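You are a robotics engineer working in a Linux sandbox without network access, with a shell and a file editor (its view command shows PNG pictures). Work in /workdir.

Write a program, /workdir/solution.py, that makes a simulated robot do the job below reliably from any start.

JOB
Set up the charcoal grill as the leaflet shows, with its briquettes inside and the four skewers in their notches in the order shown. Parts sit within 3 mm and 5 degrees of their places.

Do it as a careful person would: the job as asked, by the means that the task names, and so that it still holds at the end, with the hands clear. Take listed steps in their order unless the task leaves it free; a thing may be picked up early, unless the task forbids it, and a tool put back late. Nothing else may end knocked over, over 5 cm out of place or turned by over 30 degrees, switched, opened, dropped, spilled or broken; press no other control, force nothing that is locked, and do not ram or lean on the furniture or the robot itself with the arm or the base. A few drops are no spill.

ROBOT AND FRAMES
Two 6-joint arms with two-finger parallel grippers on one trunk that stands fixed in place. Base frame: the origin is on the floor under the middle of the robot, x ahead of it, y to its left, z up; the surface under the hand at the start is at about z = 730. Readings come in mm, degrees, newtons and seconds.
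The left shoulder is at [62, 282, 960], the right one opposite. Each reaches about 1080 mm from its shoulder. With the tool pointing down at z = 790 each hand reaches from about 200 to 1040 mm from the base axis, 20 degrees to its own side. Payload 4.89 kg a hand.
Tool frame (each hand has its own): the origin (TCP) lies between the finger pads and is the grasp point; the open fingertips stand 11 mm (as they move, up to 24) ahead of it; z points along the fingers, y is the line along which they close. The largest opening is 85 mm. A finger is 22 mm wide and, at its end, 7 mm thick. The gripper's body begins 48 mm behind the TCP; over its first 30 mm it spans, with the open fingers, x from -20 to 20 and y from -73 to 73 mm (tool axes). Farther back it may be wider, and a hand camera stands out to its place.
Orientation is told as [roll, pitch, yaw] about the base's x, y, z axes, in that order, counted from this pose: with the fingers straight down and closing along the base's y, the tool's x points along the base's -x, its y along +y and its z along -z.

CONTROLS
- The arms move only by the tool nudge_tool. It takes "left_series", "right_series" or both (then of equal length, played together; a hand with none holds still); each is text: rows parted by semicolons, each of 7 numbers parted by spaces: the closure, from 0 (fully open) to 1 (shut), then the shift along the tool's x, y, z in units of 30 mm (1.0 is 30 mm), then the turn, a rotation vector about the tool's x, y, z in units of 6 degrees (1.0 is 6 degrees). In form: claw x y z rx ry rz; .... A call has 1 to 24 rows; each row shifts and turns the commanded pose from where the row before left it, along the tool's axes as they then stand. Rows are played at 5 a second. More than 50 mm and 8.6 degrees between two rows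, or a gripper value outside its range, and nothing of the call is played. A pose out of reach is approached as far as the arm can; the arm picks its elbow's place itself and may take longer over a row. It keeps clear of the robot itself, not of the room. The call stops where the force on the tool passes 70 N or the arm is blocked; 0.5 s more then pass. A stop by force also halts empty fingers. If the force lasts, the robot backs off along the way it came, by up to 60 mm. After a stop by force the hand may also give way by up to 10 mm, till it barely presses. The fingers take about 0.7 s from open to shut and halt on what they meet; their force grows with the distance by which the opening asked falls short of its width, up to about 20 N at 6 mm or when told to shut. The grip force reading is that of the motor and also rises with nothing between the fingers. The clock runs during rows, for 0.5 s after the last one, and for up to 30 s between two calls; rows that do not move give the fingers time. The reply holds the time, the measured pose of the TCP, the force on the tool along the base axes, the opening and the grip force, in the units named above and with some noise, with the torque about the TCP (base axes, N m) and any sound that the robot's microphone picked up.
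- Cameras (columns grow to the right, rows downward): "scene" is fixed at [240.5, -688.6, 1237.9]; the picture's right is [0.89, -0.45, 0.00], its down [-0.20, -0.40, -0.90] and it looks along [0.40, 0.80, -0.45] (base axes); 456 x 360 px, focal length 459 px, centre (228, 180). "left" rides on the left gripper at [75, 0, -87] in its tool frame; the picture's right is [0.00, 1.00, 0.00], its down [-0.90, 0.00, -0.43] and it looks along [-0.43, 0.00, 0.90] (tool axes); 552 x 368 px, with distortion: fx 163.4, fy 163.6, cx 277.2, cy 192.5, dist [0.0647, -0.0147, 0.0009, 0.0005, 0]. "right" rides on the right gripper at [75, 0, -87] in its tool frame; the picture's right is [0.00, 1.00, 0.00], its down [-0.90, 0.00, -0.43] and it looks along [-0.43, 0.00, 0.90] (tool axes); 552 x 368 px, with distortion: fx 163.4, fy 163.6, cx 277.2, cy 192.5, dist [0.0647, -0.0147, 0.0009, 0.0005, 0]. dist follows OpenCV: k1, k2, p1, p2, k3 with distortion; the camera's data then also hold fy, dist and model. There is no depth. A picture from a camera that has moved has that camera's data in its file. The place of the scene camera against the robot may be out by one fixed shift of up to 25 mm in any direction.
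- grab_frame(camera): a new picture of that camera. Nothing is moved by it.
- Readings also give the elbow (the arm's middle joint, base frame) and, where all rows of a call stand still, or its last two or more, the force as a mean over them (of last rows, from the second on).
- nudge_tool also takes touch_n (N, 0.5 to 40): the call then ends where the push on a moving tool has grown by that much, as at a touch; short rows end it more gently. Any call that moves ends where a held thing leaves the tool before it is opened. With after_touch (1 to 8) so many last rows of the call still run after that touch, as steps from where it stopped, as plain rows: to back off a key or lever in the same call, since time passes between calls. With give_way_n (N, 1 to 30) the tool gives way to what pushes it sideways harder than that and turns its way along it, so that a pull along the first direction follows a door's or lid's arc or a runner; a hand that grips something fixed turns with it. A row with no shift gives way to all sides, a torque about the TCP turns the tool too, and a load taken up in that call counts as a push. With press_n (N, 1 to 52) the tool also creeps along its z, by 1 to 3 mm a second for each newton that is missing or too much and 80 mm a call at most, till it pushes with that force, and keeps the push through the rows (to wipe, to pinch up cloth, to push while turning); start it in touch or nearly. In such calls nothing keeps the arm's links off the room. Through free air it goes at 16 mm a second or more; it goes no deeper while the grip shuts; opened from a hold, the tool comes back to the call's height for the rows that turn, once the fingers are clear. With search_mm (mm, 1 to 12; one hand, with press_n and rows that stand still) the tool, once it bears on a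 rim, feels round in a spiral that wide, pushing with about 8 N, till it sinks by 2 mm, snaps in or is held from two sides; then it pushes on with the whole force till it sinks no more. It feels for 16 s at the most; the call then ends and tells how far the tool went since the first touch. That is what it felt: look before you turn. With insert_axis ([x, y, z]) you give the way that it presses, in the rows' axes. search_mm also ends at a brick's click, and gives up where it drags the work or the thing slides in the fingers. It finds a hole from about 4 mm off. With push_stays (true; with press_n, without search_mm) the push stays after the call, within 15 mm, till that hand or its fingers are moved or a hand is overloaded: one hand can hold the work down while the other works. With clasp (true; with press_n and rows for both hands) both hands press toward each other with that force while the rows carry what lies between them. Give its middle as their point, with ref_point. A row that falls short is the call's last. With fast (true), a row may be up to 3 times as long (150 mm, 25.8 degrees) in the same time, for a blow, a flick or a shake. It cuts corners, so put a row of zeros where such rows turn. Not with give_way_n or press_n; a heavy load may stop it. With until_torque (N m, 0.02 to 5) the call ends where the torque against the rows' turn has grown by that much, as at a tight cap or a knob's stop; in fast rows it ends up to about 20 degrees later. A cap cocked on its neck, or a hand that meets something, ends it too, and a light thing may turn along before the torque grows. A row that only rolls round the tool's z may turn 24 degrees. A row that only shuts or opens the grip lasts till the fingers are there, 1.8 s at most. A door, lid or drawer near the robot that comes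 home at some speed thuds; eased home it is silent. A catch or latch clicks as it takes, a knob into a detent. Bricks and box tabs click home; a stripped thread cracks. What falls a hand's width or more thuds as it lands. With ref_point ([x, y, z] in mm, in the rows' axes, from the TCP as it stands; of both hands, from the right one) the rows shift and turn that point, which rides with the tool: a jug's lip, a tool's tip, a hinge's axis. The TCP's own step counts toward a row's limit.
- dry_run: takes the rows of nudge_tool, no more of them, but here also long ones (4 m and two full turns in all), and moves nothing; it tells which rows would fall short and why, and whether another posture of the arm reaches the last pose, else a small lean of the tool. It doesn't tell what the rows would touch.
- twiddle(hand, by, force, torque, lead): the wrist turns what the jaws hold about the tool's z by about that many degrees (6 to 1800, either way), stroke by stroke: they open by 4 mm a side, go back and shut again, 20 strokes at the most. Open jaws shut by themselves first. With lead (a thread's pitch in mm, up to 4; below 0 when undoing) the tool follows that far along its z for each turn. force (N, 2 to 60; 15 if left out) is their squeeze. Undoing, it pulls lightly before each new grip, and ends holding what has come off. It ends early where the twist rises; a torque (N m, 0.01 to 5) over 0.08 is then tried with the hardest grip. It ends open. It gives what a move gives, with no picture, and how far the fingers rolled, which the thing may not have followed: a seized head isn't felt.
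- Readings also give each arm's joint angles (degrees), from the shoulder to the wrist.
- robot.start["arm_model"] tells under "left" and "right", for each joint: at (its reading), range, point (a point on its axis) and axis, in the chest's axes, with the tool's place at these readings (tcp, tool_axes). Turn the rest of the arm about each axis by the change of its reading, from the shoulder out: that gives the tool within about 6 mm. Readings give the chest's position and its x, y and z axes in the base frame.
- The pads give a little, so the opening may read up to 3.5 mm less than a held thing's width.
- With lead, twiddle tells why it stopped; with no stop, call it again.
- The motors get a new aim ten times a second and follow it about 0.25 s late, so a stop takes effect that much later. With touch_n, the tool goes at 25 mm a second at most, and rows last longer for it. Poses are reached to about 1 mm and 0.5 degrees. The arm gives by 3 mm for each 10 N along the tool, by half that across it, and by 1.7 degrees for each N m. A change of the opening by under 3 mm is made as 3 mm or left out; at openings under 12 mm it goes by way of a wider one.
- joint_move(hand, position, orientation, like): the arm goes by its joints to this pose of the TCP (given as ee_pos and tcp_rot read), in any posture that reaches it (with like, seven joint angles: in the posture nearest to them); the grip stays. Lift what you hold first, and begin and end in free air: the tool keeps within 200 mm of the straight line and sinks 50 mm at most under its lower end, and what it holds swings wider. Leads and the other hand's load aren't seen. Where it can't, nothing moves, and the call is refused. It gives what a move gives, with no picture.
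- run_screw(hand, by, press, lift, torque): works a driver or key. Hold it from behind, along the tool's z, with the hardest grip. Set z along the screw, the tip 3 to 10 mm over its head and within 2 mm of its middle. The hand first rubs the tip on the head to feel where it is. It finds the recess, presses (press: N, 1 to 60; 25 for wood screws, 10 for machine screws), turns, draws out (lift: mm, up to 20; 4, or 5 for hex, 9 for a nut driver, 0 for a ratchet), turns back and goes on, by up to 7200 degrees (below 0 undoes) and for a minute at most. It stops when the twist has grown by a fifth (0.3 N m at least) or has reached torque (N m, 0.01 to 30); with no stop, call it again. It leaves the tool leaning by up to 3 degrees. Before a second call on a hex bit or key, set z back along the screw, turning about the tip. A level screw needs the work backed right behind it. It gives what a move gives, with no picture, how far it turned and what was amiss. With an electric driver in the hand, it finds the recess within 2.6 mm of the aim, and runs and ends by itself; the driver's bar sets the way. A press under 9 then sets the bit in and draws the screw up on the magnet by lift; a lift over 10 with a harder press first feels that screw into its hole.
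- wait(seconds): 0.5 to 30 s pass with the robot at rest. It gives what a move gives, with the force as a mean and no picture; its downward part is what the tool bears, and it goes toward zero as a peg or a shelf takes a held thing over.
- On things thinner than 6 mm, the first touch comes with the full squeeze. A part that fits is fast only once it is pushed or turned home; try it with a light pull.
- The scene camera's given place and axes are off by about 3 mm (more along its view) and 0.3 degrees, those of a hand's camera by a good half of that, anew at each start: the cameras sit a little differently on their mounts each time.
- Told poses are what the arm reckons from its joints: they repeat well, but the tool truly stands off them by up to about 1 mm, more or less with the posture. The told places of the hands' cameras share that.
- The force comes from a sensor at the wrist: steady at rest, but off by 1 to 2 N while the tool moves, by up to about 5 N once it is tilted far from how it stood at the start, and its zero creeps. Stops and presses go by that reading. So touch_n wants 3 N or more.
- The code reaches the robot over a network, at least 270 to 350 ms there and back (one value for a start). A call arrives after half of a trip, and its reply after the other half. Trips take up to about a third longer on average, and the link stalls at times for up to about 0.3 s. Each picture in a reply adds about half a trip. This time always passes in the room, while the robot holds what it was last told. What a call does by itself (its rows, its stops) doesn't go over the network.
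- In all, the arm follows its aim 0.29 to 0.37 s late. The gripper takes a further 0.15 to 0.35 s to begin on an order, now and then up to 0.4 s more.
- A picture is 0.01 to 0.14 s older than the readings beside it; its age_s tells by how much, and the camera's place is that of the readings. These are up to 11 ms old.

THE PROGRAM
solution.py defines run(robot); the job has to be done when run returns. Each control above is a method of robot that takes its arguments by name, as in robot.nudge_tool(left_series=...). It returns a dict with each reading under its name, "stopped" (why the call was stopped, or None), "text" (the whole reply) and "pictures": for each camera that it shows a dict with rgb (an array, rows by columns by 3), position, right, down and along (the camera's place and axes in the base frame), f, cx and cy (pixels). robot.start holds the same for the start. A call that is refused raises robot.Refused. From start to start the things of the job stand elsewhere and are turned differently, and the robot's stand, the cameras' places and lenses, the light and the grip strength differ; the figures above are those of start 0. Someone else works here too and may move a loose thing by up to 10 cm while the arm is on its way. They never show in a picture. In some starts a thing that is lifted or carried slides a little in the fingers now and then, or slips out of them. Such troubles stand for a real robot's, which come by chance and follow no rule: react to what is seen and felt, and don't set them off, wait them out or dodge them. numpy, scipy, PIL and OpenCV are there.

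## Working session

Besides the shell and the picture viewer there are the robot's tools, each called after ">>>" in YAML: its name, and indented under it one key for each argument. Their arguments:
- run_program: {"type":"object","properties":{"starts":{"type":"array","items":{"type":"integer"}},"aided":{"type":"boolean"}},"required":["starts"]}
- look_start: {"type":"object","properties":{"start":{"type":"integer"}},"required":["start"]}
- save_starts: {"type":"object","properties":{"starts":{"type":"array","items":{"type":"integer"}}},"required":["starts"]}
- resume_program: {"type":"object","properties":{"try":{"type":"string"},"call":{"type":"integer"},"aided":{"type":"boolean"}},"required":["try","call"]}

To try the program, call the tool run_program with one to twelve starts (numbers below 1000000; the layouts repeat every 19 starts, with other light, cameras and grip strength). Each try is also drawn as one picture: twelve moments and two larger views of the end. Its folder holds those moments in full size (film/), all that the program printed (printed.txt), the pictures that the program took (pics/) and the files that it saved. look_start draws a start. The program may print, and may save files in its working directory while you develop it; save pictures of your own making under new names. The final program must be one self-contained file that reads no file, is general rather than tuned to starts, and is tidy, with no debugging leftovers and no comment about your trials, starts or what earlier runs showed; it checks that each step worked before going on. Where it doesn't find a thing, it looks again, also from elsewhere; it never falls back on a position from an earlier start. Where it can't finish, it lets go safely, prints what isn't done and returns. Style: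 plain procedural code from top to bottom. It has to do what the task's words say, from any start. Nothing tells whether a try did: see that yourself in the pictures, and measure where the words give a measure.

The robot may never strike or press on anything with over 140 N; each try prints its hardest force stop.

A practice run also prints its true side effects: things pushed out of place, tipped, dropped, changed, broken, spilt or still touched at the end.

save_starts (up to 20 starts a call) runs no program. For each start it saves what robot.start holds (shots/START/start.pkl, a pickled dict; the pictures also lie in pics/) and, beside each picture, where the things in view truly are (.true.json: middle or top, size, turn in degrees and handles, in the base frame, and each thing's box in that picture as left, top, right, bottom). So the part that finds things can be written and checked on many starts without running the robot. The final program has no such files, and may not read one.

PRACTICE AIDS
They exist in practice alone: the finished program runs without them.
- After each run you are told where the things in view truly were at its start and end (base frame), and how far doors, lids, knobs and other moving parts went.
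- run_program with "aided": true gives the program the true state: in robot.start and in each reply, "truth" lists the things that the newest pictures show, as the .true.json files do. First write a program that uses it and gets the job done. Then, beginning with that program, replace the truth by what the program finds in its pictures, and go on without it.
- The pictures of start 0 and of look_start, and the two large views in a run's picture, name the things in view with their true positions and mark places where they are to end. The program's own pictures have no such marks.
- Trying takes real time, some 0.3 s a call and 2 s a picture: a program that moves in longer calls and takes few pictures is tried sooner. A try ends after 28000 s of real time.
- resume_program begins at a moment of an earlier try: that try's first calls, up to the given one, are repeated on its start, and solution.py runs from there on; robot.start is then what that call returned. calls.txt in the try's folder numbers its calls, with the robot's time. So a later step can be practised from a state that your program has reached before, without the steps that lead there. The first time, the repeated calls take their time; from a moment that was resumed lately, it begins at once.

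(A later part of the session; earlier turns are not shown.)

```bash
cd /workdir && cat src/h_plan.py src/i_act.py
```

```text
# ---------------------------------------------------------------- planning a grasp

def grasp(frame, across, opening, cost=0, squeeze=0, tips=(0,)):
    """A way to hold a part. The frame's y is the closing line, and the fingertips reach down to its origin.

    across: the part's width there; squeeze: the opening asked; tips: sideways leans that the part follows when it is gripped.
    """
    return {'frame': frame, 'across': across, 'opening': opening, 'cost': cost, 'squeeze': squeeze, 'tips': tips}


def food_grasps(across, squeeze, opening, roll=0, cost=0):
    """A skewer is held by its middle piece, and gently: a full squeeze can break its stick."""
    return [grasp(pose(roll=roll) @ pose(z=depth), across, opening, cost + more, squeeze) for depth, more in ((-7.5, 0), (-5, 2))]


def wall_grasps(half):
    """By its faces from above or from an end, or across its height from a side."""
    tips, stations = (0, -14, 14), (0, 20 - half, half - 20)
    return ([grasp(pose(z=41), 10, 24)] + [grasp(pose(x, 0, 49), 10, 24, 4 + abs(x) / 20, tips=tips) for x in stations]
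            + [grasp(pose(end * (half - 24), 0, 35, pitch=90 * end), 10, 24, 3, tips=tips) for end in (1, -1)]
            + [grasp(pose(x, depth * side, 35, roll=90 * side), 70, 78, 6 - depth + abs(x) / 20)
               for x, side, depth in product(stations, (1, -1), (3.6, -0.5))])


GRASPS = {
    'pan': [grasp(pose(z=7), 76, 85)],
    'grate': [grasp(pose(z=7.5), 74.8, 85), grasp(pose(z=11.8, yaw=90), 34, 50, 3)],
    'briquette': [grasp(pose(z=6.8), 56, 72), grasp(pose(z=3.5, yaw=90), 27, 43, 1)],
    'short wall': wall_grasps(41.5) + [grasp(pose(0, 3.6 * side, z, roll=90 * side) @ pose(yaw=90), 83, 85, 3 + abs(z - 35) / 10)
                                       for z, side in product((35, 18, 52), (1, -1))],
    'long wall': wall_grasps(91.5),
    'rail': [grasp(pose(z=8), 3.8, 22, tips=(0, -8, 8, -14, 14))]
            + [grasp(pose(0, -2.9 * side, 2.9, roll=90 * side), 5.8, 18, 2) for side in (1, -1)],
    'tomato': food_grasps(27.5, 22, 42),
    'shallot': food_grasps(23, 17.5, 38),
    'garlic': food_grasps(26, 20.3, 34),
    'pepper': food_grasps(34, 29, 41, roll=23) + food_grasps(34, 29, 46, cost=6),
}
# Each kind's places in the base's frame, how far above them it first comes near its guides, and how far above it may be let go.
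PLACES = {
    'pan': ([pose(0, 0, 20)], 4.6, 2.8),
    'grate': ([pose(0, 0, 31.8)], 6.5, 2.8),
    'briquette': ([pose(x * 31.3, 0, 42.2) for x in (-2, 2, -1, 1, 0)], 9.8, 4.2),
    'short wall': ([pose(x, 0, 20, 90) for x in (-100.1, 100.1)], 70.3, 12),
    'long wall': ([pose(0, y, 20) for y in (-50, 50)], 70.3, 12),
    'rail': ([pose(0, y, 90.3) for y in (-50, 50)], 13.0, 2.8),
    **{name: ([pose(66 - 44 * index, 0, 98.3, -90)], 12.2, 4.5) for index, name in enumerate(SKEWERS)},
}
STEEPEST = 58


def grips(name):
    """The hand's poses on a part: for each grasp both ways round, and with leans about the closing line."""
    for each in GRASPS[name]:
        back = pose(z=finger_reach(each['across']) - 4)
        for turn, lean, tip in product((0, 180), range(-56, 57, 8), each['tips']):
            pinch = each['frame'] @ pose(0, 0, 4 + 11 * abs(np.sin(np.radians(lean))) + abs(tip) / 10, turn, lean)
            yield dict(each, take=pinch @ pose(roll=tip) @ back, hold=pinch @ back, pinch=pinch, cost=each['cost'] + abs(tip) / 4,
                       release=min(each['across'] + 10, each['opening']), load=carried(inverse(pinch @ back), KINDS[name]['corners']))


def room_at(hand, frame, opening, things, load=()):
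    """The least room on the way down to a pose."""
    obstacles = room_solids() + solids_of(neighbours(things, frame, 450))
    top = travel_pose(frame, opening, load)[2, 3] - frame[2, 3]
    room = np.inf
    for height in (0, top, *np.arange(12, top, 25)):
        room = min(room, freedom(hand, drawn_back(frame, height), opening, obstacles))
        if room < 0:
            break
    return room


def ways_to_take(thing, others):
    """The grips, each with its hand, for which the others leave room where the thing lies; the easiest first.

    A part that lies on its side may be righted in any way that leaves its looks unchanged.
    """
    name, options = thing['name'], []
    flips = KINDS[name]['flips'] if tilt_of(thing['pose']) > 60 else [np.eye(4)]
    for hand, flip, grip in product(SIDE, flips, grips(name)):
        pick = thing['pose'] @ flip @ grip['take']
        if tilt_of(pick) < STEEPEST:
            _, roll, stretch, _ = posture(hand, pick)
            cost = grip['cost'] + tilt_of(pick) / 16 + stretch / 400 + 0.4 * (hand == state['parked']) + abs(roll) / 300
            options.append(dict(grip, take=flip @ grip['take'], flip=flip, thing=thing, hand=hand, roll=roll, cost=cost))
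    for plan in sorted(options, key=lambda option: option['cost']):
        room = room_at(plan['hand'], thing['pose'] @ plan['take'], plan['opening'], others + [thing])
        if room > 0.4:
            yield dict(plan, cost=plan['cost'] + 4 / room, least=plan['cost'])


def plan_transfer(plans, targets):
    """The best of the ways to take a thing, with the one of the targets to which it brings it; None if there is none."""
    best = None
    for plan in plans:
        if best and plan['least'] >= best['cost']:
            break
        hand, others = plan['hand'], others_than(plan['thing'])
        for index, target in enumerate(targets):
            put = target @ plan['hold']
            cost = plan['cost'] + tilt_of(put) / 16 + index / 200
            if tilt_of(put) > STEEPEST or best and cost >= best['cost']:
                continue
            room = min(room_at(hand, put, opening, others, plan['load']) for opening in (plan['across'], plan['release']))
            cost += abs(posture(hand, put)[1] - plan['roll']) / 200 + 2 / max(room, 0.5)
            if room > 0.5 and (not best or cost < best['cost']):
                best = dict(plan, target=target, cost=cost)
    return best


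def free_spots(thing, rest, keep_off=()):
    """Poses on the bare table where the thing can be put down to be taken anew: for each yaw some of the roomiest."""
    front, _, right, left = state['table']
    obstacles, shunned, spots = hulls_of(others_than(thing)), hulls_of(keep_off), []
    for yaw in range(0, 360, 45):
        skin, ranked = skin_of(thing['name'], pose(yaw=yaw) @ rest)[::8], []
        for x, y in product(np.arange(front + 70, front + 430, 30), np.arange(right + 170, left - 170, 30)):
            balls = skin + [x, y, 0, 0]
            room = min(clearance(balls, obstacles), clearance(balls, shunned) - 65, balls[:, 0].min() - front - 20)
            if room > 20:
                ranked.append((np.linalg.norm([x, y] - thing['pose'][:2, 3]) / 10 - min(room, 100), x, y))
        spots += [(rank, x, y, yaw) for rank, x, y in sorted(ranked)[:12:3]]
    return [pose(x, y, 0, yaw) @ rest for _, x, y, yaw in sorted(spots)]


def way_stations(name):
    """The attitudes in which a part may be put down on the table, the best first. A tipped rail falls onto its foot."""
    tipped = [pose(z=TABLE + 6.6, roll=42), pose(z=TABLE + 6.6, roll=-42)] if name == 'rail' else []
    on_other_end = [KINDS[name]['rests'][1] @ pose(yaw=180)] if 'wall' in name else []
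    rests = KINDS[name]['rests']
    return [rests[0], *tipped, *on_other_end, *rests[1:]]


def plan_relay(thing, plans, rests, keep_off=()):
    """The plan for putting a part down on the bare table, in the first of the attitudes that can be had; None if there is none."""
    for rest in rests if plans else []:
        plan = plan_transfer(plans, free_spots(thing, rest, keep_off))
        if plan:
            return dict(plan, place=None)
    return None


def plan_anew(thing, others):
    return plan_relay(thing, list(ways_to_take(thing, others)), way_stations(thing['name']))


def plan_drag(thing, others):
    """The plan for pulling a part, with the shut fingertips on its back, to where it can be taken; None if there is none."""
    above = middle_of(thing['name'], thing['pose']) + [0, 0, 200]
    back = above - [0, 0, min(first_hit(solids_of([thing]), above, np.array([[0, 0, -1]]))[0], 200)]
    skin, obstacles = skin_of(thing['name'], thing['pose']), solids_of(neighbours(others, thing['pose'], 400))
    least = min(clearance(skin, obstacles), 0) - 2
    for length, heading in product((25, 50, 90, 140), yaw_of(thing['pose']) + np.arange(0, 360, 22.5)):
        steps = carried(pose(yaw=heading), np.linspace((0, 0, 0), (length, 0, 0), length // 8))
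        if not all(on_table(skin[:, :3] + step) and clearance(skin + [*step, 0], obstacles) > least for step in steps):
            continue
        for hand, yaw in product(SIDE, range(0, 360, 30)):
            touch = raised(pose(*back, yaw), finger_reach(0))
            if all(room_at(hand, pose(*step) @ touch, 0, others) > 2 for step in steps):
                if any(ways_to_take(dict(thing, pose=pose(*0.7 * steps[-1]) @ thing['pose']), others)):
                    return {'thing': thing, 'hand': hand, 'touch': touch, 'pull': pose(*steps[-1])}
                break
    return None


def plan_setback(thing, loose):
    """The plan for a part that can't go straight to its place: onto the bare table, if need be after its neighbours."""
    gaps = [clearance(skin_of(thing['name'], thing['pose']), hulls_of([other])) for other in loose]
    near = [loose[index] for index in np.argsort(gaps) if gaps[index] < 80 and loose[index] is not thing][:3]
    for planner, count in product((plan_anew, plan_drag), range(len(near) + 1)):
        plan = planner(thing, others_than(thing, *near[:count]))
        if plan and count:
            other = near[count - 1]
            plan = plan_relay(other, list(ways_to_take(other, others_than(other))), KINDS[other['name']]['rests'][:1], [thing])
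        if plan:
            return plan
    raise Trouble('the %s cannot be reached' % thing['name'])


def next_move(name):
    """The plan for a loose part of a kind. Parts of other kinds that have fallen onto the base are cleared off it first."""
    base = the('base')
    loose = [thing for thing in state['things'] if thing['name'] in PLACES and thing['place'] is None]
    for thing in loose:
        if thing['name'] != name and thing['fallen'] and clearance(skin_of(thing['name'], thing['pose']), hulls_of([base])) < 0:
            return plan_setback(thing, loose)
    wanted = sorted((thing for thing in loose if thing['name'] == name),
                    key=lambda thing: (not thing['fallen'], np.linalg.norm(thing['pose'][:2, 3] - base['pose'][:2, 3])))
    for thing in wanted[:1] if wanted[0]['fallen'] else wanted:
        plan = plan_transfer(ways_to_take(thing, others_than(thing)), [base['pose'] @ place for place in free_places(name)])
        if plan:
            return dict(plan, place=inverse(base['pose']) @ plan['target'])
    return plan_setback(wanted[0], loose)


# ---------------------------------------------------------------- taking and placing

HARD_TO_SEE = ('briquette', 'short wall', 'long wall')
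NUDGES = [(0, 0), (0, 0), (1.3, 0), (-1.3, 0), (0, 1.3), (0, -1.3)]


def withdraw(hand, load=()):
    start = state['aim'][hand]
    move(hand, drawn_back(start, 28), 9, still=0)
    above = travel_pose(state['aim'][hand], width(hand), load)
    if above[2, 3] > state['aim'][hand][2, 3]:
        move(hand, above, 25)


def close_on(plan):
    """Shuts the fingers on the thing; True if they hold it. They follow food that turns between them, step by step."""
    hand = plan['hand']
    set_opening(hand, plan['squeeze'])
    while plan['squeeze'] > 8 and width(hand) < plan['squeeze'] + 2.2:
        plan.update(across=width(hand), squeeze=plan['squeeze'] - 3.2)
        set_opening(hand, plan['squeeze'])
    return holding(plan)


def pick_up(plan):
    """Takes the thing and lifts it. False if it wasn't where the plan had it, or didn't come."""
    hand, thing, planned = plan['hand'], plan['thing'], plan['thing']['pose']
    take_turn(hand)
    state['opening'][hand] = plan['opening']
    travel(hand, travel_pose(drawn_back(planned @ plan['take'], 30), plan['opening']))
    above = max(top_of(thing) + 22 - (planned @ plan['flip'] @ plan['pinch'])[2, 3], 25)
    for stage in range(2):
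        if not sight(thing, look(hand)):
            take_stock(hand, thing)
            return False
        if np.abs(change_between(planned, thing['pose'])).max() > 6:
            return False
        hold = thing['pose'] @ plan['take']
        move(hand, drawn_back(hold, above), 25, still=2 - stage)
    if play(hand, [drawn_back(hold, height) for height in np.linspace(above, 0, int(above / 4) + 2)[1:]], touch_n=6) or not close_on(plan):
        set_opening(hand, plan['opening'])
        withdraw(hand)
        take_stock(hand, thing)
        return False
    plan['held'] = plan['taken'] = inverse(plan['hold'])
    plan['origin'], state['held'] = thing['pose'] @ plan['flip'], plan
    withdraw(hand, plan['load'])
    return True


def sight_in_hand(plan, view):
    """Measures how the thing sits in the fingers. True if that is as it was taken."""
    name, own, down = plan['thing']['name'], [dict(view, camera=view['mount'])], -view['where'][2, :3]
    near, near_edges = fit(name, plan['taken'], own, (0.5, 0.2, 0.4, 0.2, 0.3, 0.2), pivot=plan['pinch'])
    far, far_edges = max((fit(name, pose(*sunk * down) @ plan['taken'], own, (5, 0.3, 4, 0.3, 4, 0.3), pivot=plan['pinch'])
                          for sunk in (0, 7, 15, 23)), key=lambda result: result[1])
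    slid = far_edges > max(near_edges + 0.15, 0.5)
    plan['held'] = far if slid and name not in HARD_TO_SEE else near
    plan['thing']['pose'] = view['where'] @ plan['held']
    return not slid


def way_in(name):
    """The legs by which a part goes in, each as (x, y, z, pitch, roll) against its place and whether it stops at a touch.

    A wall dips one end between its guides first, and the pan one corner; that is slid home before the part is levelled.
    """
    entry = PLACES[name][1]
    if name == 'pan':
        return [([(-2.5, -2.5, 14, 1.5, -3), (-2.5, -2.5, 5.6, 1.5, -3)], True), ([(1.4, 1.4, 5.6, 1.5, -3)], False),
                ([(1.2, 1.2, 2.2, 0, 0), (0.4, 0.4, 1.8, 0, 0)], False), ([(0.4, 0.4, -3, 0, 0)], True)]
    steps = [(0, 0, entry + 5, 0, 0), (0, 0, max(entry - 6, 3.5), 0, 0)]
    if 'wall' in name:
        dip = np.degrees(4 / KINDS[name]['corners'][:, 0].max())
        steps = [(-2.2, 0, entry + 9, dip, 0), (-2.2, 0, entry - 0.5, dip, 0), (0.8, 0, entry - 0.5, dip, 0),
                 (0.8, 0, entry - 5, 0, 0), (0, 0, entry - 12, 0, 0)]
    return [(steps + [(0, 0, 3, 0, 0), (0, 0, -3, 0, 0)], True)]


def let_go(plan):
    hand = plan['hand']
    settle(plan['thing'], read_pose(hand) @ plan['held'], anew=True)
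    state['held'] = None
    set_opening(hand, plan['release'])
    withdraw(hand)


def set_down(plan, where):
    """Lowers the held thing until it stands at a pose outside the grill, and lets go."""
    hand, goal = plan['hand'], where @ inverse(plan['held'])
    travel(hand, travel_pose(goal, plan['across'], plan['load']), plan['load'])
    move(hand, raised(goal, -4), 5, still=0, touch_n=6)
    let_go(plan)
    settle(plan['thing'], where, anew=True)
    plan['thing']['fallen'] = tilt_of(where) > 5 or where is plan['origin'] and plan['thing']['fallen']


def put_aside(plan):
    """Puts the held thing back, or on the bare table if it had fallen."""
    aside = plan['thing']['fallen'] and plan_relay(plan['thing'], [plan], way_stations(plan['thing']['name']))
    set_down(plan, aside['target'] if aside else plan['origin'])


def insert(plan):
    """Brings the held thing to its place in the base. Tells whether it is 'in', 'blocked', or the base is 'gone'."""
    hand, thing, base = plan['hand'], plan['thing'], the('base')
    legs, (_, entry, near_enough) = way_in(thing['name']), PLACES[thing['name']]
    first = legs[0][0][0]

    def goal(x, y, z, pitch, roll):
        nudge = pose(*NUDGES[thing['misses'] % len(NUDGES)])
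        return base['pose'] @ plan['place'] @ nudge @ pose(x, y, z, 0, pitch, roll) @ inverse(plan['held'])

    travel(hand, travel_pose(goal(*first), plan['across'], plan['load']), plan['load'])
    for attempt in range(2):
        for stage in range(2):
            view = look(hand)
            sight_in_hand(plan, view)
            if not sight_base([view]) and stage:
                return 'gone'
            start = goal(*first)
            move(hand, raised(start, max(state['aim'][hand][2, 3] - start[2, 3], 0)), still=1)
            if state['aim'][hand][2, 3] > start[2, 3] + 6 and move(hand, start, 6.5, touch_n=6):
                return 'blocked'
        last = np.array(first)
        for steps, gently in legs:
            frames = []
            for step in np.array(steps):
                pace = 4.5 if step[2] >= 3 and last[2] < entry - 5.5 else 1.5
                frames += [goal(*row) for row in np.linspace(last, step, int(np.linalg.norm(step - last) / pace) + 2)[1:]]
                last = step
            if play(hand, frames, still=0, **{'touch_n': 5 + 2 * min(thing['misses'], 3)} if gently else {}):
                break
        if read_pose(hand)[2, 3] - goal(0, 0, 0, 0, 0)[2, 3] < near_enough:
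            let_go(plan)
            return 'in'
        thing['misses'] += 1
        move(hand, raised(state['aim'][hand], start[2, 3] + 4 - state['aim'][hand][2, 3]), 8)
    return 'blocked'


def confirm(plan):
    """Notes the thing as fitted if it shows in its place, and takes stock if not."""
    thing, view = plan['thing'], look(plan['hand'])
    sight_base([view], (3, 3, 0.7, 0.3, 0.3, 2))
    seat = the('base')['pose'] @ plan['place']
    frame, edges, _ = judge(thing['name'], seat, [view], others_than(thing), (4, 4, 2, 2, 2, 4))
    if edges > 0.4 and np.abs(change_between(seat, frame)).max() < 4.8:
        thing.update(place=plan['place'], pose=seat)
    else:
        take_stock(plan['hand'], thing)


def drag(plan):
    hand, thing = plan['hand'], plan['thing']
    take_turn(hand)
    set_opening(hand, 0)
    travel(hand, travel_pose(plan['touch'], 0))
    if move(hand, raised(plan['touch'], -12), 5, still=0, touch_n=5):
        move(hand, plan['pull'] @ state['aim'][hand], 7, press_n=9)
        state['aim'][hand], thing['pose'] = read_pose(hand), plan['pull'] @ thing['pose']
    withdraw(hand)
    take_stock(hand, thing)


def carry_out(plan):
    hand, thing = plan['hand'], plan['thing']
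    if not pick_up(plan):
        return
    steady = sight_in_hand(plan, look(hand)) or thing['name'] not in HARD_TO_SEE or thing['tries'] > 5
    if plan['place'] is None:
        set_down(plan, plan['target'])
        if tilt_of(plan['target']) > 5:
            take_stock(hand, thing)
        return
    outcome = insert(plan) if steady else 'slid'
    if outcome == 'in':
        confirm(plan)
        return
    put_aside(plan)
    if outcome == 'gone' or outcome == 'blocked' and thing['misses'] != 2:
        take_stock(hand, the('base'))


STEPS = ['pan', 'grate', 'briquette', 'short wall', 'long wall', 'rail', *SKEWERS]


def steps_left():
    return [name for name in STEPS if free_places(name)]


def assemble():
    while steps_left():
        plan = next_move(steps_left()[0])
        thing = plan['thing']
        thing['tries'] += 1
        if thing['tries'] > 14:
            raise Trouble('the %s would not go in' % thing['name'])
        try:
            (drag if 'pull' in plan else carry_out)(plan)
        except Slipped:
            let_go(plan)
            thing.update(fallen=True, pose=raised(thing['pose'], TABLE - thing['pose'][2, 3]))
            take_stock(plan['hand'], thing)
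        if not steps_left():
            take_stock(plan['hand'], the('base'))


def give_up(reason):
    """Lowers what is still held until it rests, lets go, and tells what isn't done."""
    plan = state['held']
    if plan:
        state['held'], frame = None, read_pose(plan['hand'])
        move(plan['hand'], raised(frame, TABLE - 4 - carried(frame, plan['load'])[:, 2].min()), 5, still=0, touch_n=6)
        let_go(plan)
    print('Stopped: %s. Not in place: %s.' % (reason, ', '.join(steps_left())))


def run(robot):
    state.update(robot=robot, reply=robot.start, things=[], white={}, parked=None, held=None,
                 opening={hand: FULL_OPENING for hand in SIDE}, mount={hand: CAMERA_MOUNT for hand in SIDE})
    state['aim'] = {hand: read_pose(hand) for hand in SIDE}
    state['told mount'] = {hand: inverse(read_pose(hand)) @ told_camera(robot.start['pictures'][hand]) for hand in SIDE}
    try:
        measure_table()
        find_everything()
        base = the('base')
        if base['pose'][1, 0] < 0:
            base['pose'] = base['pose'] @ pose(yaw=180)
        assemble()
        take_turn(state['parked'])
    except (Trouble, robot.Refused) as reason:
        give_up(reason)
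```

```bash
cd /workdir && cat src/c_camera.py src/d_fit.py src/e_search.py src/e_tumble.py
```

```text
# ---------------------------------------------------------------- the gripper and its camera

CAMERA_MOUNT = pose(-75, 0, 87, pitch=-25.55) @ pose(yaw=90, roll=180)
# Edges of the left half of the fully open gripper, from which a camera's true mount is found.
GRIPPER_EDGES = np.array([
    [[-10.20, -44.49, -3.38], [-10.30, -44.44, 25.66]], [[11.85, -43.10, -3.11], [11.67, -43.02, 25.68]],
    [[-10.35, -48.26, 26.27], [-10.31, -43.94, 25.95]], [[-18.88, -30.11, 48.71], [-18.90, -22.33, 57.79]],
    [[-11.31, -14.26, 49.45], [-11.30, -8.47, 49.47]], [[-11.32, -5.75, 49.99], [-11.32, -0.60, 51.39]],
    [[-12.82, -73.15, 37.64], [-13.10, -69.82, 62.60]]])


def finger_reach(opening):
    """How far the fingertips stand ahead of the TCP."""
    return np.sqrt(57.5 ** 2 - (max(opening, 11.4) / 2 - 5.7) ** 2) - 33


def gripper_solids(opening):
    """The fingers and the palm, a little oversize."""
    y, tip = opening / 2, -finger_reach(opening)
    finger = [solid(slab(-11.5, 11.5, y - 0.3, y + 8, tip - 0.5) + slab(-11.5, 11.5, y - 0.3, y + 13, tip + 38)),
              solid(slab(-14, 14, y + 1, y + 15, tip + 36) + slab(-14, 14, y + 1, y + 31, tip + 47)
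                    + slab(-14, 14, y + 1, y + 32, tip + 58)),
              solid(slab(-19.5, 19.5, y + 1.5, y + 15, tip + 38.5) + slab(-19.5, 19.5, y + 1.5, y + 15, tip + 50)
                    + slab(-19.5, 19.5, 6, 21, 83)),
              solid(slab(-14, 14, y + 14, y + 32, tip + 52) + slab(-14, 14, 27, 70, 85))]
    palm = solid(slab(-11.5, 11.5, -18, 18, 48.7) + slab(-37, 37, -30, 30, 66) + slab(-38, 38, -38, 38, 95))
    return mirrored(finger, y=True) + [palm]


def project(lens, points):
    """Pixels of points given in the camera's frame; points far outside the view land outside the picture."""
    depth = np.maximum(points[..., 2], 1e-3)
    x, y = points[..., 0] / depth, points[..., 1] / depth
    k1, k2, p1, p2, k3 = lens['dist']
    r2 = np.minimum(x * x + y * y, 4.3)
    scale = np.where(r2 < 4.3, 1 + r2 * (k1 + r2 * (k2 + r2 * k3)), 3)
    return np.stack([lens['cx'] + lens['f'] * (x * scale + 2 * p1 * x * y + p2 * (r2 + 2 * x * x)),
                     lens['cy'] + lens['fy'] * (y * scale + p1 * (r2 + 2 * y * y) + 2 * p2 * x * y)], -1)


def pixel_rays(lens, shape):
    """The ray of every second pixel, in the camera's frame."""
    rows, columns = np.mgrid[0:shape[0]:2, 0:shape[1]:2]
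    matrix = np.array([[lens['f'], 0, lens['cx']], [0, lens['fy'], lens['cy']], [0, 0, 1]])
    flat = cv2.undistortPoints(np.stack([columns, rows], -1).reshape(-1, 1, 2).astype(float), matrix, np.array(lens['dist']))
    return unit(np.c_[flat[:, 0], np.ones(len(flat))]).reshape(*rows.shape, 3)


def make_view(hand, picture, where, opening):
    """A picture with all that is needed to compare models with it; where is the hand's pose."""
    mount = state['mount'][hand]
    image = cv2.GaussianBlur(picture['rgb'].astype(np.float32), (0, 0), 0.6)
    lens = {key: picture[key] for key in ('f', 'fy', 'cx', 'cy', 'dist')}
    rays = pixel_rays(lens, image.shape)
    hidden = np.isfinite(first_hit(gripper_solids(opening), mount[:3, 3], rays.reshape(-1, 3) @ mount[:3, :3].T))
    free = cv2.resize(1 - hidden.reshape(rays.shape[:2]).astype(np.float32), image.shape[1::-1])
    free[:3] = free[-3:] = free[:, :3] = free[:, -3:] = 0
    red, green, blue = np.moveaxis(np.log(image + 6), 2, 0)
    tones = np.dstack([(red + green + blue) / 3, red - green, green - blue])
    seen = tones[free > 0.5]
    grey = seen[np.linalg.norm(seen[:, 1:] - state['white'].get(hand, np.median(seen[:, 1:], 0)), axis=1) < 0.1]
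    table = np.r_[np.percentile(grey[:, 0], 65), np.median(grey[:, 1:], 0)]
    grain = np.median(np.linalg.norm(image[:200, 1:] - image[:200, :-1], axis=2)) / 1.73
    return {'hand': hand, 'where': where, 'mount': mount, 'camera': where @ mount, 'lens': lens, 'rays': rays, 'image': image,
            'free': free, 'tones': (tones - table).astype(np.float32), 'table': table, 'grain': grain}


def sample(image, pixels):
    pixels = np.clip(pixels, -9, 9000).astype(np.float32)
    return cv2.remap(image, pixels[..., 0], pixels[..., 1], cv2.INTER_LINEAR)


def likeness(model, tones):
    return np.exp(-0.5 * np.minimum(((tones - model['colour']) / model['spread']) ** 4, 50).sum(-1))


# ---------------------------------------------------------------- fitting a model's edges to pictures

def visible_edges(solids, eye, spacing, blockers=()):
    """Points of the outlines and sharp edges seen from the eye, about spacing (radians) apart.

    With them come their directions, and on which side they are brighter where that is known.
    """
    starts, ends, shades = [], [], []
    for each in solids:
        planes, (a, b, f, g) = each['planes'], each['edges'].T
        front = planes[:, :3] @ eye + planes[:, 3] > 0
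        sharp = (planes[f, :3] * planes[g, :3]).sum(1) < 0.45
        shown = (front[f] != front[g]) | (front[f] & sharp)
        starts.append(each['corners'][a[shown]])
        ends.append(each['corners'][b[shown]])
        shades.append(each['shade'] * np.sign(np.cross(ends[-1] - eye, starts[-1] - eye) @ (each['corners'].mean(0) - eye)))
    starts, ends = np.vstack(starts), np.vstack(ends)
    shares = np.r_[0, np.cumsum(np.linalg.norm(unit(starts - eye) - unit(ends - eye), axis=1) / spacing + 1e-9)]
    edge, along = np.divmod(np.interp(np.arange(0.5, shares[-1]), shares, np.arange(len(shares))), 1)
    edge = edge.astype(int)
    points = starts[edge] + along[:, None] * (ends - starts)[edge]
    clear = first_hit([*solids, *blockers], eye, unit(points - eye)) > np.linalg.norm(points - eye, axis=1) - 0.4
    return points[clear], unit(ends - starts)[edge[clear]], np.concatenate(shades)[edge[clear]]


def edge_profiles(view, to_camera, points, directions, shades, offsets):
    """For edge points: how they shift across the edge with the model's pose, and the picture's contrast at offsets."""
    lens = view['lens']
    pixels = project(lens, carried(to_camera, points))
    along = unit(project(lens, carried(to_camera, points + 0.1 * directions)) - pixels)
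    across = along[:, ::-1] * [1, -1]
    shifts = np.stack([((project(lens, carried(nudged(to_camera, 0.02 * step), points)) - pixels) * across).sum(1) / 0.02
                       for step in np.eye(6)], 1)
    lines = pixels[:, None] + offsets[None, :, None] * across[:, None]
    contrast = sum(sample(view['image'], lines + side * along[:, None] + 0.6 * across[:, None])
                   - sample(view['image'], lines + side * along[:, None] - 0.6 * across[:, None]) for side in (-1, 0, 1))
    expected = contrast.sum(2) * shades[:, None] >= 0
    return shifts, expected * np.linalg.norm(contrast, axis=2) / 6.24 / (1.5 + view['grain'])


def align(shifts, contrast, offsets, slack, centre, widely):
    """The change of pose that brings the edge points onto the strongest contrast, and the share that then lies on some."""
    rows, step = np.arange(len(shifts)), offsets[1] - offsets[0]
    strength = contrast ** 2 / (1 + contrast ** 2)
    inner = contrast[:, 1:-1]
    peak = (inner >= contrast[:, :-2]) & (inner > contrast[:, 2:]) & (inner > 0.7)
    bend = np.minimum(contrast[:, :-2] - 2 * inner + contrast[:, 2:], -1e-6)
    peak_at = offsets[1:-1] + step * np.clip(0.5 * (contrast[:, :-2] - contrast[:, 2:]) / bend, -0.5, 0.5)
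    scaled = shifts * slack
    leverage = (scaled @ inverse(scaled.T @ scaled + 0.02 * len(rows) * np.eye(6)) * scaled).sum(1)
    importance = 0.4 / len(rows) + 0.6 * leverage / leverage.sum()
    change = np.zeros(6)
    if widely:
        ridges = (peak * (0.7 * strength[:, 1:-1] + 0.3 * inner / (inner + 5))).astype(np.float32)
        random = np.random.default_rng(0)
        for share in (1.0, 0.35, 0.12):
            width = max(0.7, np.median(np.abs(shifts) @ slack) * share / 6) / step
            reach = np.arange(-int(2 * width), int(2 * width) + 1)
            hills = np.max([np.roll(ridges, k, 1) * np.exp(-0.5 * (k / width) ** 2) for k in reach], 0)
            trials = np.vstack([change, change + share * slack * random.uniform(-1, 1, (1200, 6))])
            columns = np.clip(np.rint((trials @ shifts.T - offsets[1]) / step).astype(int), 0, hills.shape[1] - 1)
            scores = hills[rows, columns] @ importance - 0.01 * (((trials - centre) / slack) ** 2).sum(1)
            change = trials[scores.argmax()]
    for width in (1.2, 0.8, 0.6, 0.5, 0.5, 0.5):
        misses = peak_at - (shifts @ change)[:, None]
        merit = peak * strength[:, 1:-1] * np.sqrt(inner) / (1 + (misses / width) ** 2)
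        nearest = merit.argmax(1)
        miss = misses[rows, nearest]
        weight = (peak * strength[:, 1:-1])[rows, nearest] / (1 + (miss / width) ** 2) ** 2
        weighted = shifts.T * weight * min(2.0, 600 / len(rows))
        change = change + np.linalg.solve(weighted @ shifts + np.diag(slack ** -2.0), weighted @ miss + (centre - change) / slack ** 2)
    return change, importance @ (peak[rows, nearest] & (np.abs(miss) < 0.9))


def fit_edges(edges_seen, guess, views, slack):
    """Fits a pose, within about the slack (three shifts, three turns, in its own axes), to the views.

    edges_seen(frame, eye) gives what visible_edges does. Returns the pose and the share of edges found,
    which counts for less where few are in view.
    """
    frame, slack = guess, np.array(slack, float)
    for widely in (True, False):
        tracks = []
        for view in views:
            to_camera = inverse(view['camera']) @ frame
            points, directions, shades = edges_seen(frame, inverse(to_camera)[:3, 3])
            shown = sample(view['free'], project(view['lens'], carried(to_camera, points))[None])[0] > 0.9 if len(points) else []
            if np.sum(shown) >= 8:
                tracks.append((view, to_camera, points[shown], directions[shown], shades[shown]))
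        if not tracks:
            return guess, 0.0
        probe = np.vstack([edge_profiles(*track, np.zeros(1))[0] for track in tracks])
        reach = min(45, np.percentile(np.linalg.norm(probe * slack, axis=1), 90)) + 3 if widely else 3
        offsets = np.arange(-reach, reach + 0.1, 0.4)
        shifts, contrast = map(np.vstack, zip(*[edge_profiles(*track, offsets) for track in tracks]))
        change, found = align(shifts, contrast, offsets, slack, change_between(frame, guess), widely)
        frame = nudged(frame, change)
    return frame, found * min(len(shifts) / 40, 1)


def fit(name, guess, views, slack, blockers=(), pivot=np.eye(4), fittings=()):
    """Fits a thing, with any further solids on it, to the views. The slack counts in the axes of the pivot, a frame on the thing."""
    spacing, results = 0.012 * np.sqrt(len(views)), []
    for roll in KINDS[name]['rolls']:
        solids = placed(inverse(pivot) @ roll, [*KINDS[name]['solids'], *fittings])
        results.append(fit_edges(lambda frame, eye: visible_edges(solids, eye, spacing, placed(inverse(frame), blockers)),
                                 guess @ pivot, views, slack))
    frame, found = max(results, key=lambda result: result[1])
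    return frame @ inverse(pivot), found


def colour_share(name, frame, views, blockers=()):
    """How much of what should show the thing in the views has its colour."""
    model, shares = KINDS[name], []
    for view in views:
        to_model = inverse(frame) @ view['camera']
        eye, rays = to_model[:3, 3], view['rays'] @ to_model[:3, :3].T
        widest = (unit(model['corners'] - eye) @ unit(-eye)).min()
        near = (rays @ unit(-eye) > widest) & (view['free'][::2, ::2] > 0.9)
        depth = first_hit(model['solids'], eye, rays[near])
        hit = np.isfinite(depth)
        shown = depth[hit] < first_hit(placed(inverse(frame), blockers), eye, rays[near][hit])
        shares.extend(likeness(model, view['tones'][::2, ::2][near][hit][shown]))
    return np.mean(shares) if len(shares) > 5 else 0.0


def calibrate_camera(views):
    """The camera's mount, from where the fully open fingers show in its pictures."""
    edges = np.vstack([GRIPPER_EDGES, GRIPPER_EDGES * [1, -1, 1]])
    edges = carried(inverse(CAMERA_MOUNT), edges)
    points = np.vstack([edges[:, 0] + share * (edges[:, 1] - edges[:, 0]) for share in np.arange(0.05, 1, 0.1)])
    directions = np.tile(unit(edges[:, 1] - edges[:, 0]), (10, 1))
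    bare = [dict(view, camera=np.eye(4), free=np.ones_like(view['free']), grain=view['grain'] - 0.7) for view in views]
    offset, found = fit_edges(lambda frame, eye: (points, directions, np.zeros(len(points))), np.eye(4), bare,
                              [5, 5, 9, 0.2, 0.2, 0.2])
    return CAMERA_MOUNT @ inverse(offset), found


# ---------------------------------------------------------------- searching the table

CELL = 2.0


def marks(model, tones):
    """Where a plan view shows the model's holes, darker than all round them, or if it has none, its colour."""
    if not model['holes']:
        return np.maximum(likeness(model, tones) - likeness(model, np.zeros(3)), 0)
    brightness = cv2.GaussianBlur(tones[..., 0], (0, 0), 0.6)
    around = np.min([np.roll(brightness, np.rint(step[:2]).astype(int), (0, 1)) for step in ring(0, 0, 3.6, 0, 8)], 0)
    return cv2.dilate(np.clip((around - brightness) / 0.15, 0, 1), np.ones((3, 3)))


def plan_view(views, bounds, height, model, known=()):
    """The views laid onto a level plane: per cell the edge direction (angle doubled, two layers) and the model's marks."""
    x0, x1, y0, y1 = bounds
    y, x = np.mgrid[y0:y1:CELL, x0:x1:CELL]
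    points = np.dstack([x, y, np.full_like(x, height)])
    layers, weights = np.zeros((*x.shape, 3), np.float32), np.full(x.shape, 2e-3, np.float32)
    for view in views:
        seen = carried(inverse(view['camera']), points)
        pixels = project(view['lens'], seen)
        steepness = (view['camera'][2, 3] - height) / np.linalg.norm(seen, axis=2)
        covered = np.isfinite(first_hit(placed(inverse(view['camera']), known), np.zeros(3), view['rays'].reshape(-1, 3)))
        bare = sample(1 - covered.reshape(view['rays'].shape[:2]).astype(np.float32), pixels / 2)
        weight = cv2.erode((sample(view['free'], pixels) * bare > 0.9).astype(np.float32), np.ones((5, 5))) * steepness ** 6
        tones = sample(view['tones'], pixels)
        smooth = cv2.GaussianBlur(tones * np.float32([1, 0.5, 0.5]), (0, 0), 0.5)
        dy, dx = np.gradient(smooth, axis=(0, 1))
        power = (dx * dx + dy * dy).sum(2) + 0.05 ** 2
        edges = np.dstack([(dx * dx - dy * dy).sum(2) / power, 2 * (dx * dy).sum(2) / power])
        layers += weight[..., None] * np.dstack([edges, marks(model, tones)])
        weights += weight
    return layers / weights[..., None]


def footprint(solids, origin, shape):
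    cells = np.zeros(shape, np.uint8)
    for each in solids:
        cv2.fillConvexPoly(cells, cv2.convexHull(np.rint((each['corners'][:, :2] - origin) / CELL).astype(np.int32)), 1)
    return cells


def stencil(solids, marked):
    """What plan_view shows of the solids, as weights for its three layers, and the height at which it shows best."""
    points, directions, _ = visible_edges(solids, np.array([0, 0, 1e4]), 1e-4)
    level = np.percentile(points[:, 2], 40)
    near = np.abs(points[:, 2] - level) < 8
    half = int(np.linalg.norm(points[:, :2], axis=1).max() / CELL) + 8
    doubled = -(directions[near, 0] + 1j * directions[near, 1]) ** 2
    edges = np.zeros((2 * half + 1, 2 * half + 1, 2), np.float32)
    columns, rows = (np.rint(points[near, :2] / CELL).astype(int) + half).T
    edges[rows, columns] = np.c_[doubled.real, doubled.imag]
    edges = cv2.GaussianBlur(edges, (0, 0), 0.8)
    inside = footprint(marked, (-half * CELL, -half * CELL), edges.shape[:2])
    around = cv2.dilate(inside, np.ones((11, 11))) - cv2.dilate(inside, np.ones((3, 3)))
    colour = inside / inside.sum() - around / around.sum()
    return np.dstack([edges / np.linalg.norm(edges, axis=2).sum(), colour]).astype(np.float32), level


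def likely_places(name, rest, views, bounds, taken, count):
    """The best matches of a thing within the bounds; rest gives its height and how it lies, before it is turned."""
    weights, level = stencil(placed(rest, KINDS[name]['solids']), placed(rest, KINDS[name]['holes'] or KINDS[name]['solids']))
    margin = weights.shape[0] // 2
    wider = np.array(bounds) + CELL * margin * np.array([-1, 1, -1, 1])
    layers = plan_view(views, wider, level, KINDS[name], taken)
    front, back, right, left = state['table']
    layers[footprint([box(front + 8, back, right + 14, left - 14, 0, 1)], wider[::2], layers.shape[:2]) == 0] = 0
    layers = cv2.split(layers)
    yaws = np.arange(-90, 90, 3)
    scores = []
    for yaw in yaws:
        a, b, colour = cv2.split(cv2.warpAffine(weights, cv2.getRotationMatrix2D((margin, margin), -float(yaw), 1), weights.shape[:2]))
        cos, sin = np.float32([np.cos(np.radians(2 * yaw)), np.sin(np.radians(2 * yaw))])
        turned = (a * cos - b * sin, a * sin + b * cos, colour)
        scores.append(sum(cv2.matchTemplate(layer, part, cv2.TM_CCORR) for layer, part in zip(layers, turned)))
    best, best_yaw = np.max(scores, 0), yaws[np.argmax(scores, 0)]
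    rows, columns = np.nonzero(best == cv2.dilate(best, np.ones((11, 11))))
    order = np.argsort(-best[rows, columns])[:count]
    return [(pose(bounds[0] + CELL * c, bounds[2] + CELL * r, 0, best_yaw[r, c]) @ rest, best[r, c])
            for r, c in zip(rows[order], columns[order])]


def nearest_views(views, frame, count=4):
    return sorted(views, key=lambda view: np.linalg.norm(view['camera'][:3, 3] - frame[:3, 3])
                  + 200 * (1 - sample(view['free'], project(view['lens'], carried(inverse(view['camera']) @ frame, [[[0, 0, 10]]])))[0, 0]))[:count]


def solids_of(things):
    return [each for thing in things for each in placed(thing['pose'], KINDS[thing['name']]['solids'])]


def hulls_of(things):
    return [placed(thing['pose'], [KINDS[thing['name']]['hull']])[0] for thing in things]


def middle_of(name, frame):
    return carried(frame, KINDS[name]['middle'])


def top_of(thing):
    return carried(thing['pose'], KINDS[thing['name']]['corners'])[:, 2].max()


def most_alike(name, frame, before):
    """Of the poses in which a thing looks the same, the one that is most upright and most like the one before."""
    return max((frame @ each for each in KINDS[name]['symmetries']),
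               key=lambda each: 4 * each[2, 2] + np.trace(before[:3, :3].T @ each[:3, :3]))


def neighbours(things, frame, distance=260):
    return [thing for thing in things if np.linalg.norm(thing['pose'][:2, 3] - frame[:2, 3]) < distance]


def judge(name, guess, views, others, slack=(6, 6, 1, 0.3, 0.3, 4)):
    """The fitted pose, with the shares of the thing's edges and of its colour that the views then show.

    The slack counts in level axes through the thing's middle.
    """
    views, blockers = nearest_views(views, guess), solids_of(neighbours(others, guess))
    pivot = inverse(guess) @ pose(*middle_of(name, guess), yaw_of(guess))
    frame, edges = fit(name, guess, views, slack, blockers, pivot)
    if name in SKEWERS:
        frame = max((frame @ pose(shift) for shift in range(-6, 7)), key=lambda each: colour_share(name, each, views, blockers))
        frame, edges = fit(name, frame, views, np.minimum(slack, 1), blockers, pivot)
    return frame, edges, colour_share(name, frame, views, blockers)


def usual_rest(name):
    return pose(z=TABLE + HEIGHT_IN[HOLDER.get(name)])


def find(name, views, bounds, others, rest=None):
    """The thing's pose within the bounds (x0, x1, y0, y1), apart from the other things; None if it doesn't show."""
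    taken = hulls_of(thing for thing in others if HOLDER.get(name) != thing['name'])
    best, best_merit = None, 0
    for guess, match in likely_places(name, usual_rest(name) if rest is None else rest, views, bounds, taken, 4):
        for turn in KINDS[name]['turns'] if name == 'full rack' else [np.eye(4)]:
            frame, edges, colour = judge(name, guess @ turn, views, others)
            if edges > 0.45 and colour > 0.35 and match + edges + colour > best_merit:
                best, best_merit = frame, match + edges + colour
    return best



# ---------------------------------------------------------------- searching for a part that has fallen

HUNT_REACH = 330


@cache
def outlines(name):
    """For viewing directions all round a part: points of its edges with their directions, and points of its faces."""
    model, random = KINDS[name], np.random.default_rng(0)
    heights, angles = np.linspace(-0.995, 0.995, 200), 2.39996 * np.arange(200)
    sides = np.c_[np.sqrt(1 - heights ** 2) * np.cos(angles), np.sqrt(1 - heights ** 2) * np.sin(angles), heights]
    solids, seen = placed(pose(*-model['middle']), model['solids']), []
    for eye in 280 * sides:
        points, directions, _ = visible_edges(solids, eye, 0.006)
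        rays = unit(random.uniform(-1, 1, (1500, 3)) * np.ptp(model['corners'], axis=0) / 2 - eye)
        depths = first_hit(solids, eye, rays)
        faces = (eye + rays * np.minimum(depths, 999)[:, None])[np.isfinite(depths)]
        kept = np.linspace(0, len(points) - 1, 48).astype(int)
        seen.append(np.vstack([points[kept] + directions[kept], points[kept], np.resize(faces, (24, 3))]))
    return np.float32(sides), np.float32(seen)


def skin_of(name, frame):
    """Points all over a part at a pose, as balls without size."""
    points = carried(frame @ pose(*KINDS[name]['middle']), outlines(name)[1][::9, 48:].reshape(-1, 3))
    return np.c_[points, np.zeros(len(points))]


def evidence(name, view, others):
    """What a view shows beyond the other things: the distance to an edge of each direction, the part's colour, and the depth."""
    eye, tones, shape = view['camera'][:3, 3], view['tones'][::2, ::2], view['free'].shape
    rays = view['rays'].reshape(-1, 3) @ view['camera'][:3, :3].T
    depth, explained = np.full(tones.shape[:2], 9999.0), np.full(tones.shape[:2], likeness(KINDS[name], np.zeros(3)))
    for thing in others:
        reach = first_hit(solids_of([thing]), eye, rays).reshape(depth.shape)
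        explained = np.where(reach < depth, likeness(KINDS[thing['name']], tones), explained)
        depth = np.minimum(depth, reach)
    colour = likeness(KINDS[name], tones) * (1.4 - 0.9 * explained) - 0.4
    dx, dy = (cv2.Sobel(view['image'], cv2.CV_32F, *order) * 4 / (1.5 + view['grain']) for order in ((1, 0), (0, 1)))
    edges = cv2.Canny(np.int16(dx), np.int16(dy), 20, 36, L2gradient=True) * (view['free'] > 0.99)
    across = np.arctan2(2 * (dx * dy).sum(2), (dx * dx - dy * dy).sum(2)) / 2
    known = project(view['lens'], carried(inverse(view['camera']), visible_edges(solids_of(others), eye, 0.005)[0]))
    bare = np.ones(shape, np.uint8)
    bare[tuple(np.clip(np.rint(known[:, ::-1]).astype(int), 0, np.subtract(shape, 1)).T)] = 0
    edges *= cv2.erode(bare, np.ones((3, 3)))
    distances = [cv2.distanceTransform(np.uint8((edges == 0) | (np.abs(np.cos(across - along)) > 0.3)), cv2.DIST_L2, 3)
                 for along in np.arange(12) * np.pi / 12]
    return {'view': view, 'distances': np.array(distances), 'colour': np.float32(colour),
            'depth': np.float32(depth * (view['free'][::2, ::2] > 0.9))}


def agreement(name, middles, turns, evidences, blur):
    """How well the part explains the evidence, for many places of its middle and turns (matrices) at once."""
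    sides, seen = outlines(name)
    total = np.zeros(len(middles))
    for each in evidences:
        camera, (rows, columns) = each['view']['camera'], each['view']['free'].shape
        side = (np.einsum('nji,nj->ni', turns, camera[:3, 3] - middles) @ sides.T).argmax(1)
        points = seen[side] @ np.float32(turns.transpose(0, 2, 1) @ camera[:3, :3]) + np.float32(carried(inverse(camera), middles))[:, None]
        pixels = project(each['view']['lens'], points)
        along = pixels[:, :48] - pixels[:, 48:96]
        direction = np.rint(np.arctan2(along[..., 1], along[..., 0]) * 12 / np.pi).astype(int) % 12
        x, y = np.moveaxis(np.clip(pixels[:, 48:] + 0.5, 0, [columns - 1, rows - 1]).astype(int), 2, 0)
        shown = np.linalg.norm(points[:, 48:], axis=2) < each['depth'][y // 2, x // 2] + 5
        on_edge = np.exp(-0.5 * (each['distances'][direction, y[:, :48], x[:, :48]] / blur) ** 2)
        total += ((on_edge - 0.15) * shown[:, :48]).mean(1) + 0.6 * (each['colour'][y[:, 48:] // 2, x[:, 48:] // 2] * shown[:, 48:]).mean(1)
    return total / len(evidences)


def height_map(things, centre):
    y, x = np.mgrid[-HUNT_REACH:HUNT_REACH:CELL, -HUNT_REACH:HUNT_REACH:CELL]
    depths = first_hit(solids_of(things), np.r_[centre, TABLE + 1e5], unit(np.c_[x.ravel(), y.ravel(), np.full(x.size, -1e5)]))
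    return cv2.erode(np.float32(TABLE + np.maximum(1e5 - depths, 0)).reshape(x.shape), np.ones((3, 3)))


def hunt(name, views, centre, others):
    """Poses in which the part may lie or lean near the centre, the likeliest first: random ones, bettered step by step."""
    model, random = KINDS[name], np.random.default_rng(0)
    others = neighbours(others, pose(*centre), 400)
    evidences, heights = [evidence(name, view, others) for view in views], height_map(others, centre)
    skin = random.permutation(outlines(name)[1][:, 48:].reshape(-1, 3))[:120]

    def rate(middles, turns, blur):
        points = skin @ np.float32(turns.transpose(0, 2, 1))
        cells = np.clip((points[..., :2] + np.float32(middles[:, None, :2] - centre + HUNT_REACH)) / CELL + 0.5, 0, len(heights) - 1).astype(int)
        lowest = (heights[cells[..., 1], cells[..., 0]] - points[..., 2]).max(1)
        middles[:, 2] = np.maximum(middles[:, 2], lowest)
        return agreement(name, middles, turns, evidences, blur) - (middles[:, 2] - lowest) / 150

    def turned(vectors):
        return Rotation.from_rotvec(vectors, degrees=True).as_matrix()

    count = 60000
    middles = np.c_[centre + random.normal(0, 65, (count, 2)), np.zeros(count)]
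    turns = (turned(random.normal(0, random.choice([0, 8, 25], (count, 1)), (count, 3))) @ turned(random.uniform(0, [0, 0, 360], (count, 3)))
             @ random.choice([rest[:3, :3] for rest in model['rests']], count))
    scores = np.concatenate([rate(middles[first:first + 5000], turns[first:first + 5000], 6) for first in range(0, count, 5000)])
    for kept, blur, step, rounds in ((3000, 5, 7, 10), (1000, 3, 4, 25), (300, 2, 2, 40), (80, 1.2, 1, 60)):
        best = np.argsort(-scores)[:kept]
        middles, turns = middles[best], turns[best]
        scores = rate(middles, turns, blur)
        for _ in range(rounds):
            steps = random.normal(0, step, (kept, 6)) * (random.random((kept, 6)) < 0.5)
            new_middles, new_turns = middles + steps[:, :3], turns @ turned(steps[:, 3:] * 80 / np.hypot(*[np.roll(np.ptp(skin, axis=0), k) for k in (1, 2)]))
            new_scores = rate(new_middles, new_turns, blur)
            better = new_scores > scores
            middles[better], turns[better], scores[better] = new_middles[better], new_turns[better], new_scores[better]
    frames = np.tile(np.eye(4), (len(scores), 1, 1))
    frames[:, :3, :3], frames[:, :3, 3] = turns, middles
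    return frames[np.argsort(-scores)] @ pose(*-model['middle'])
```

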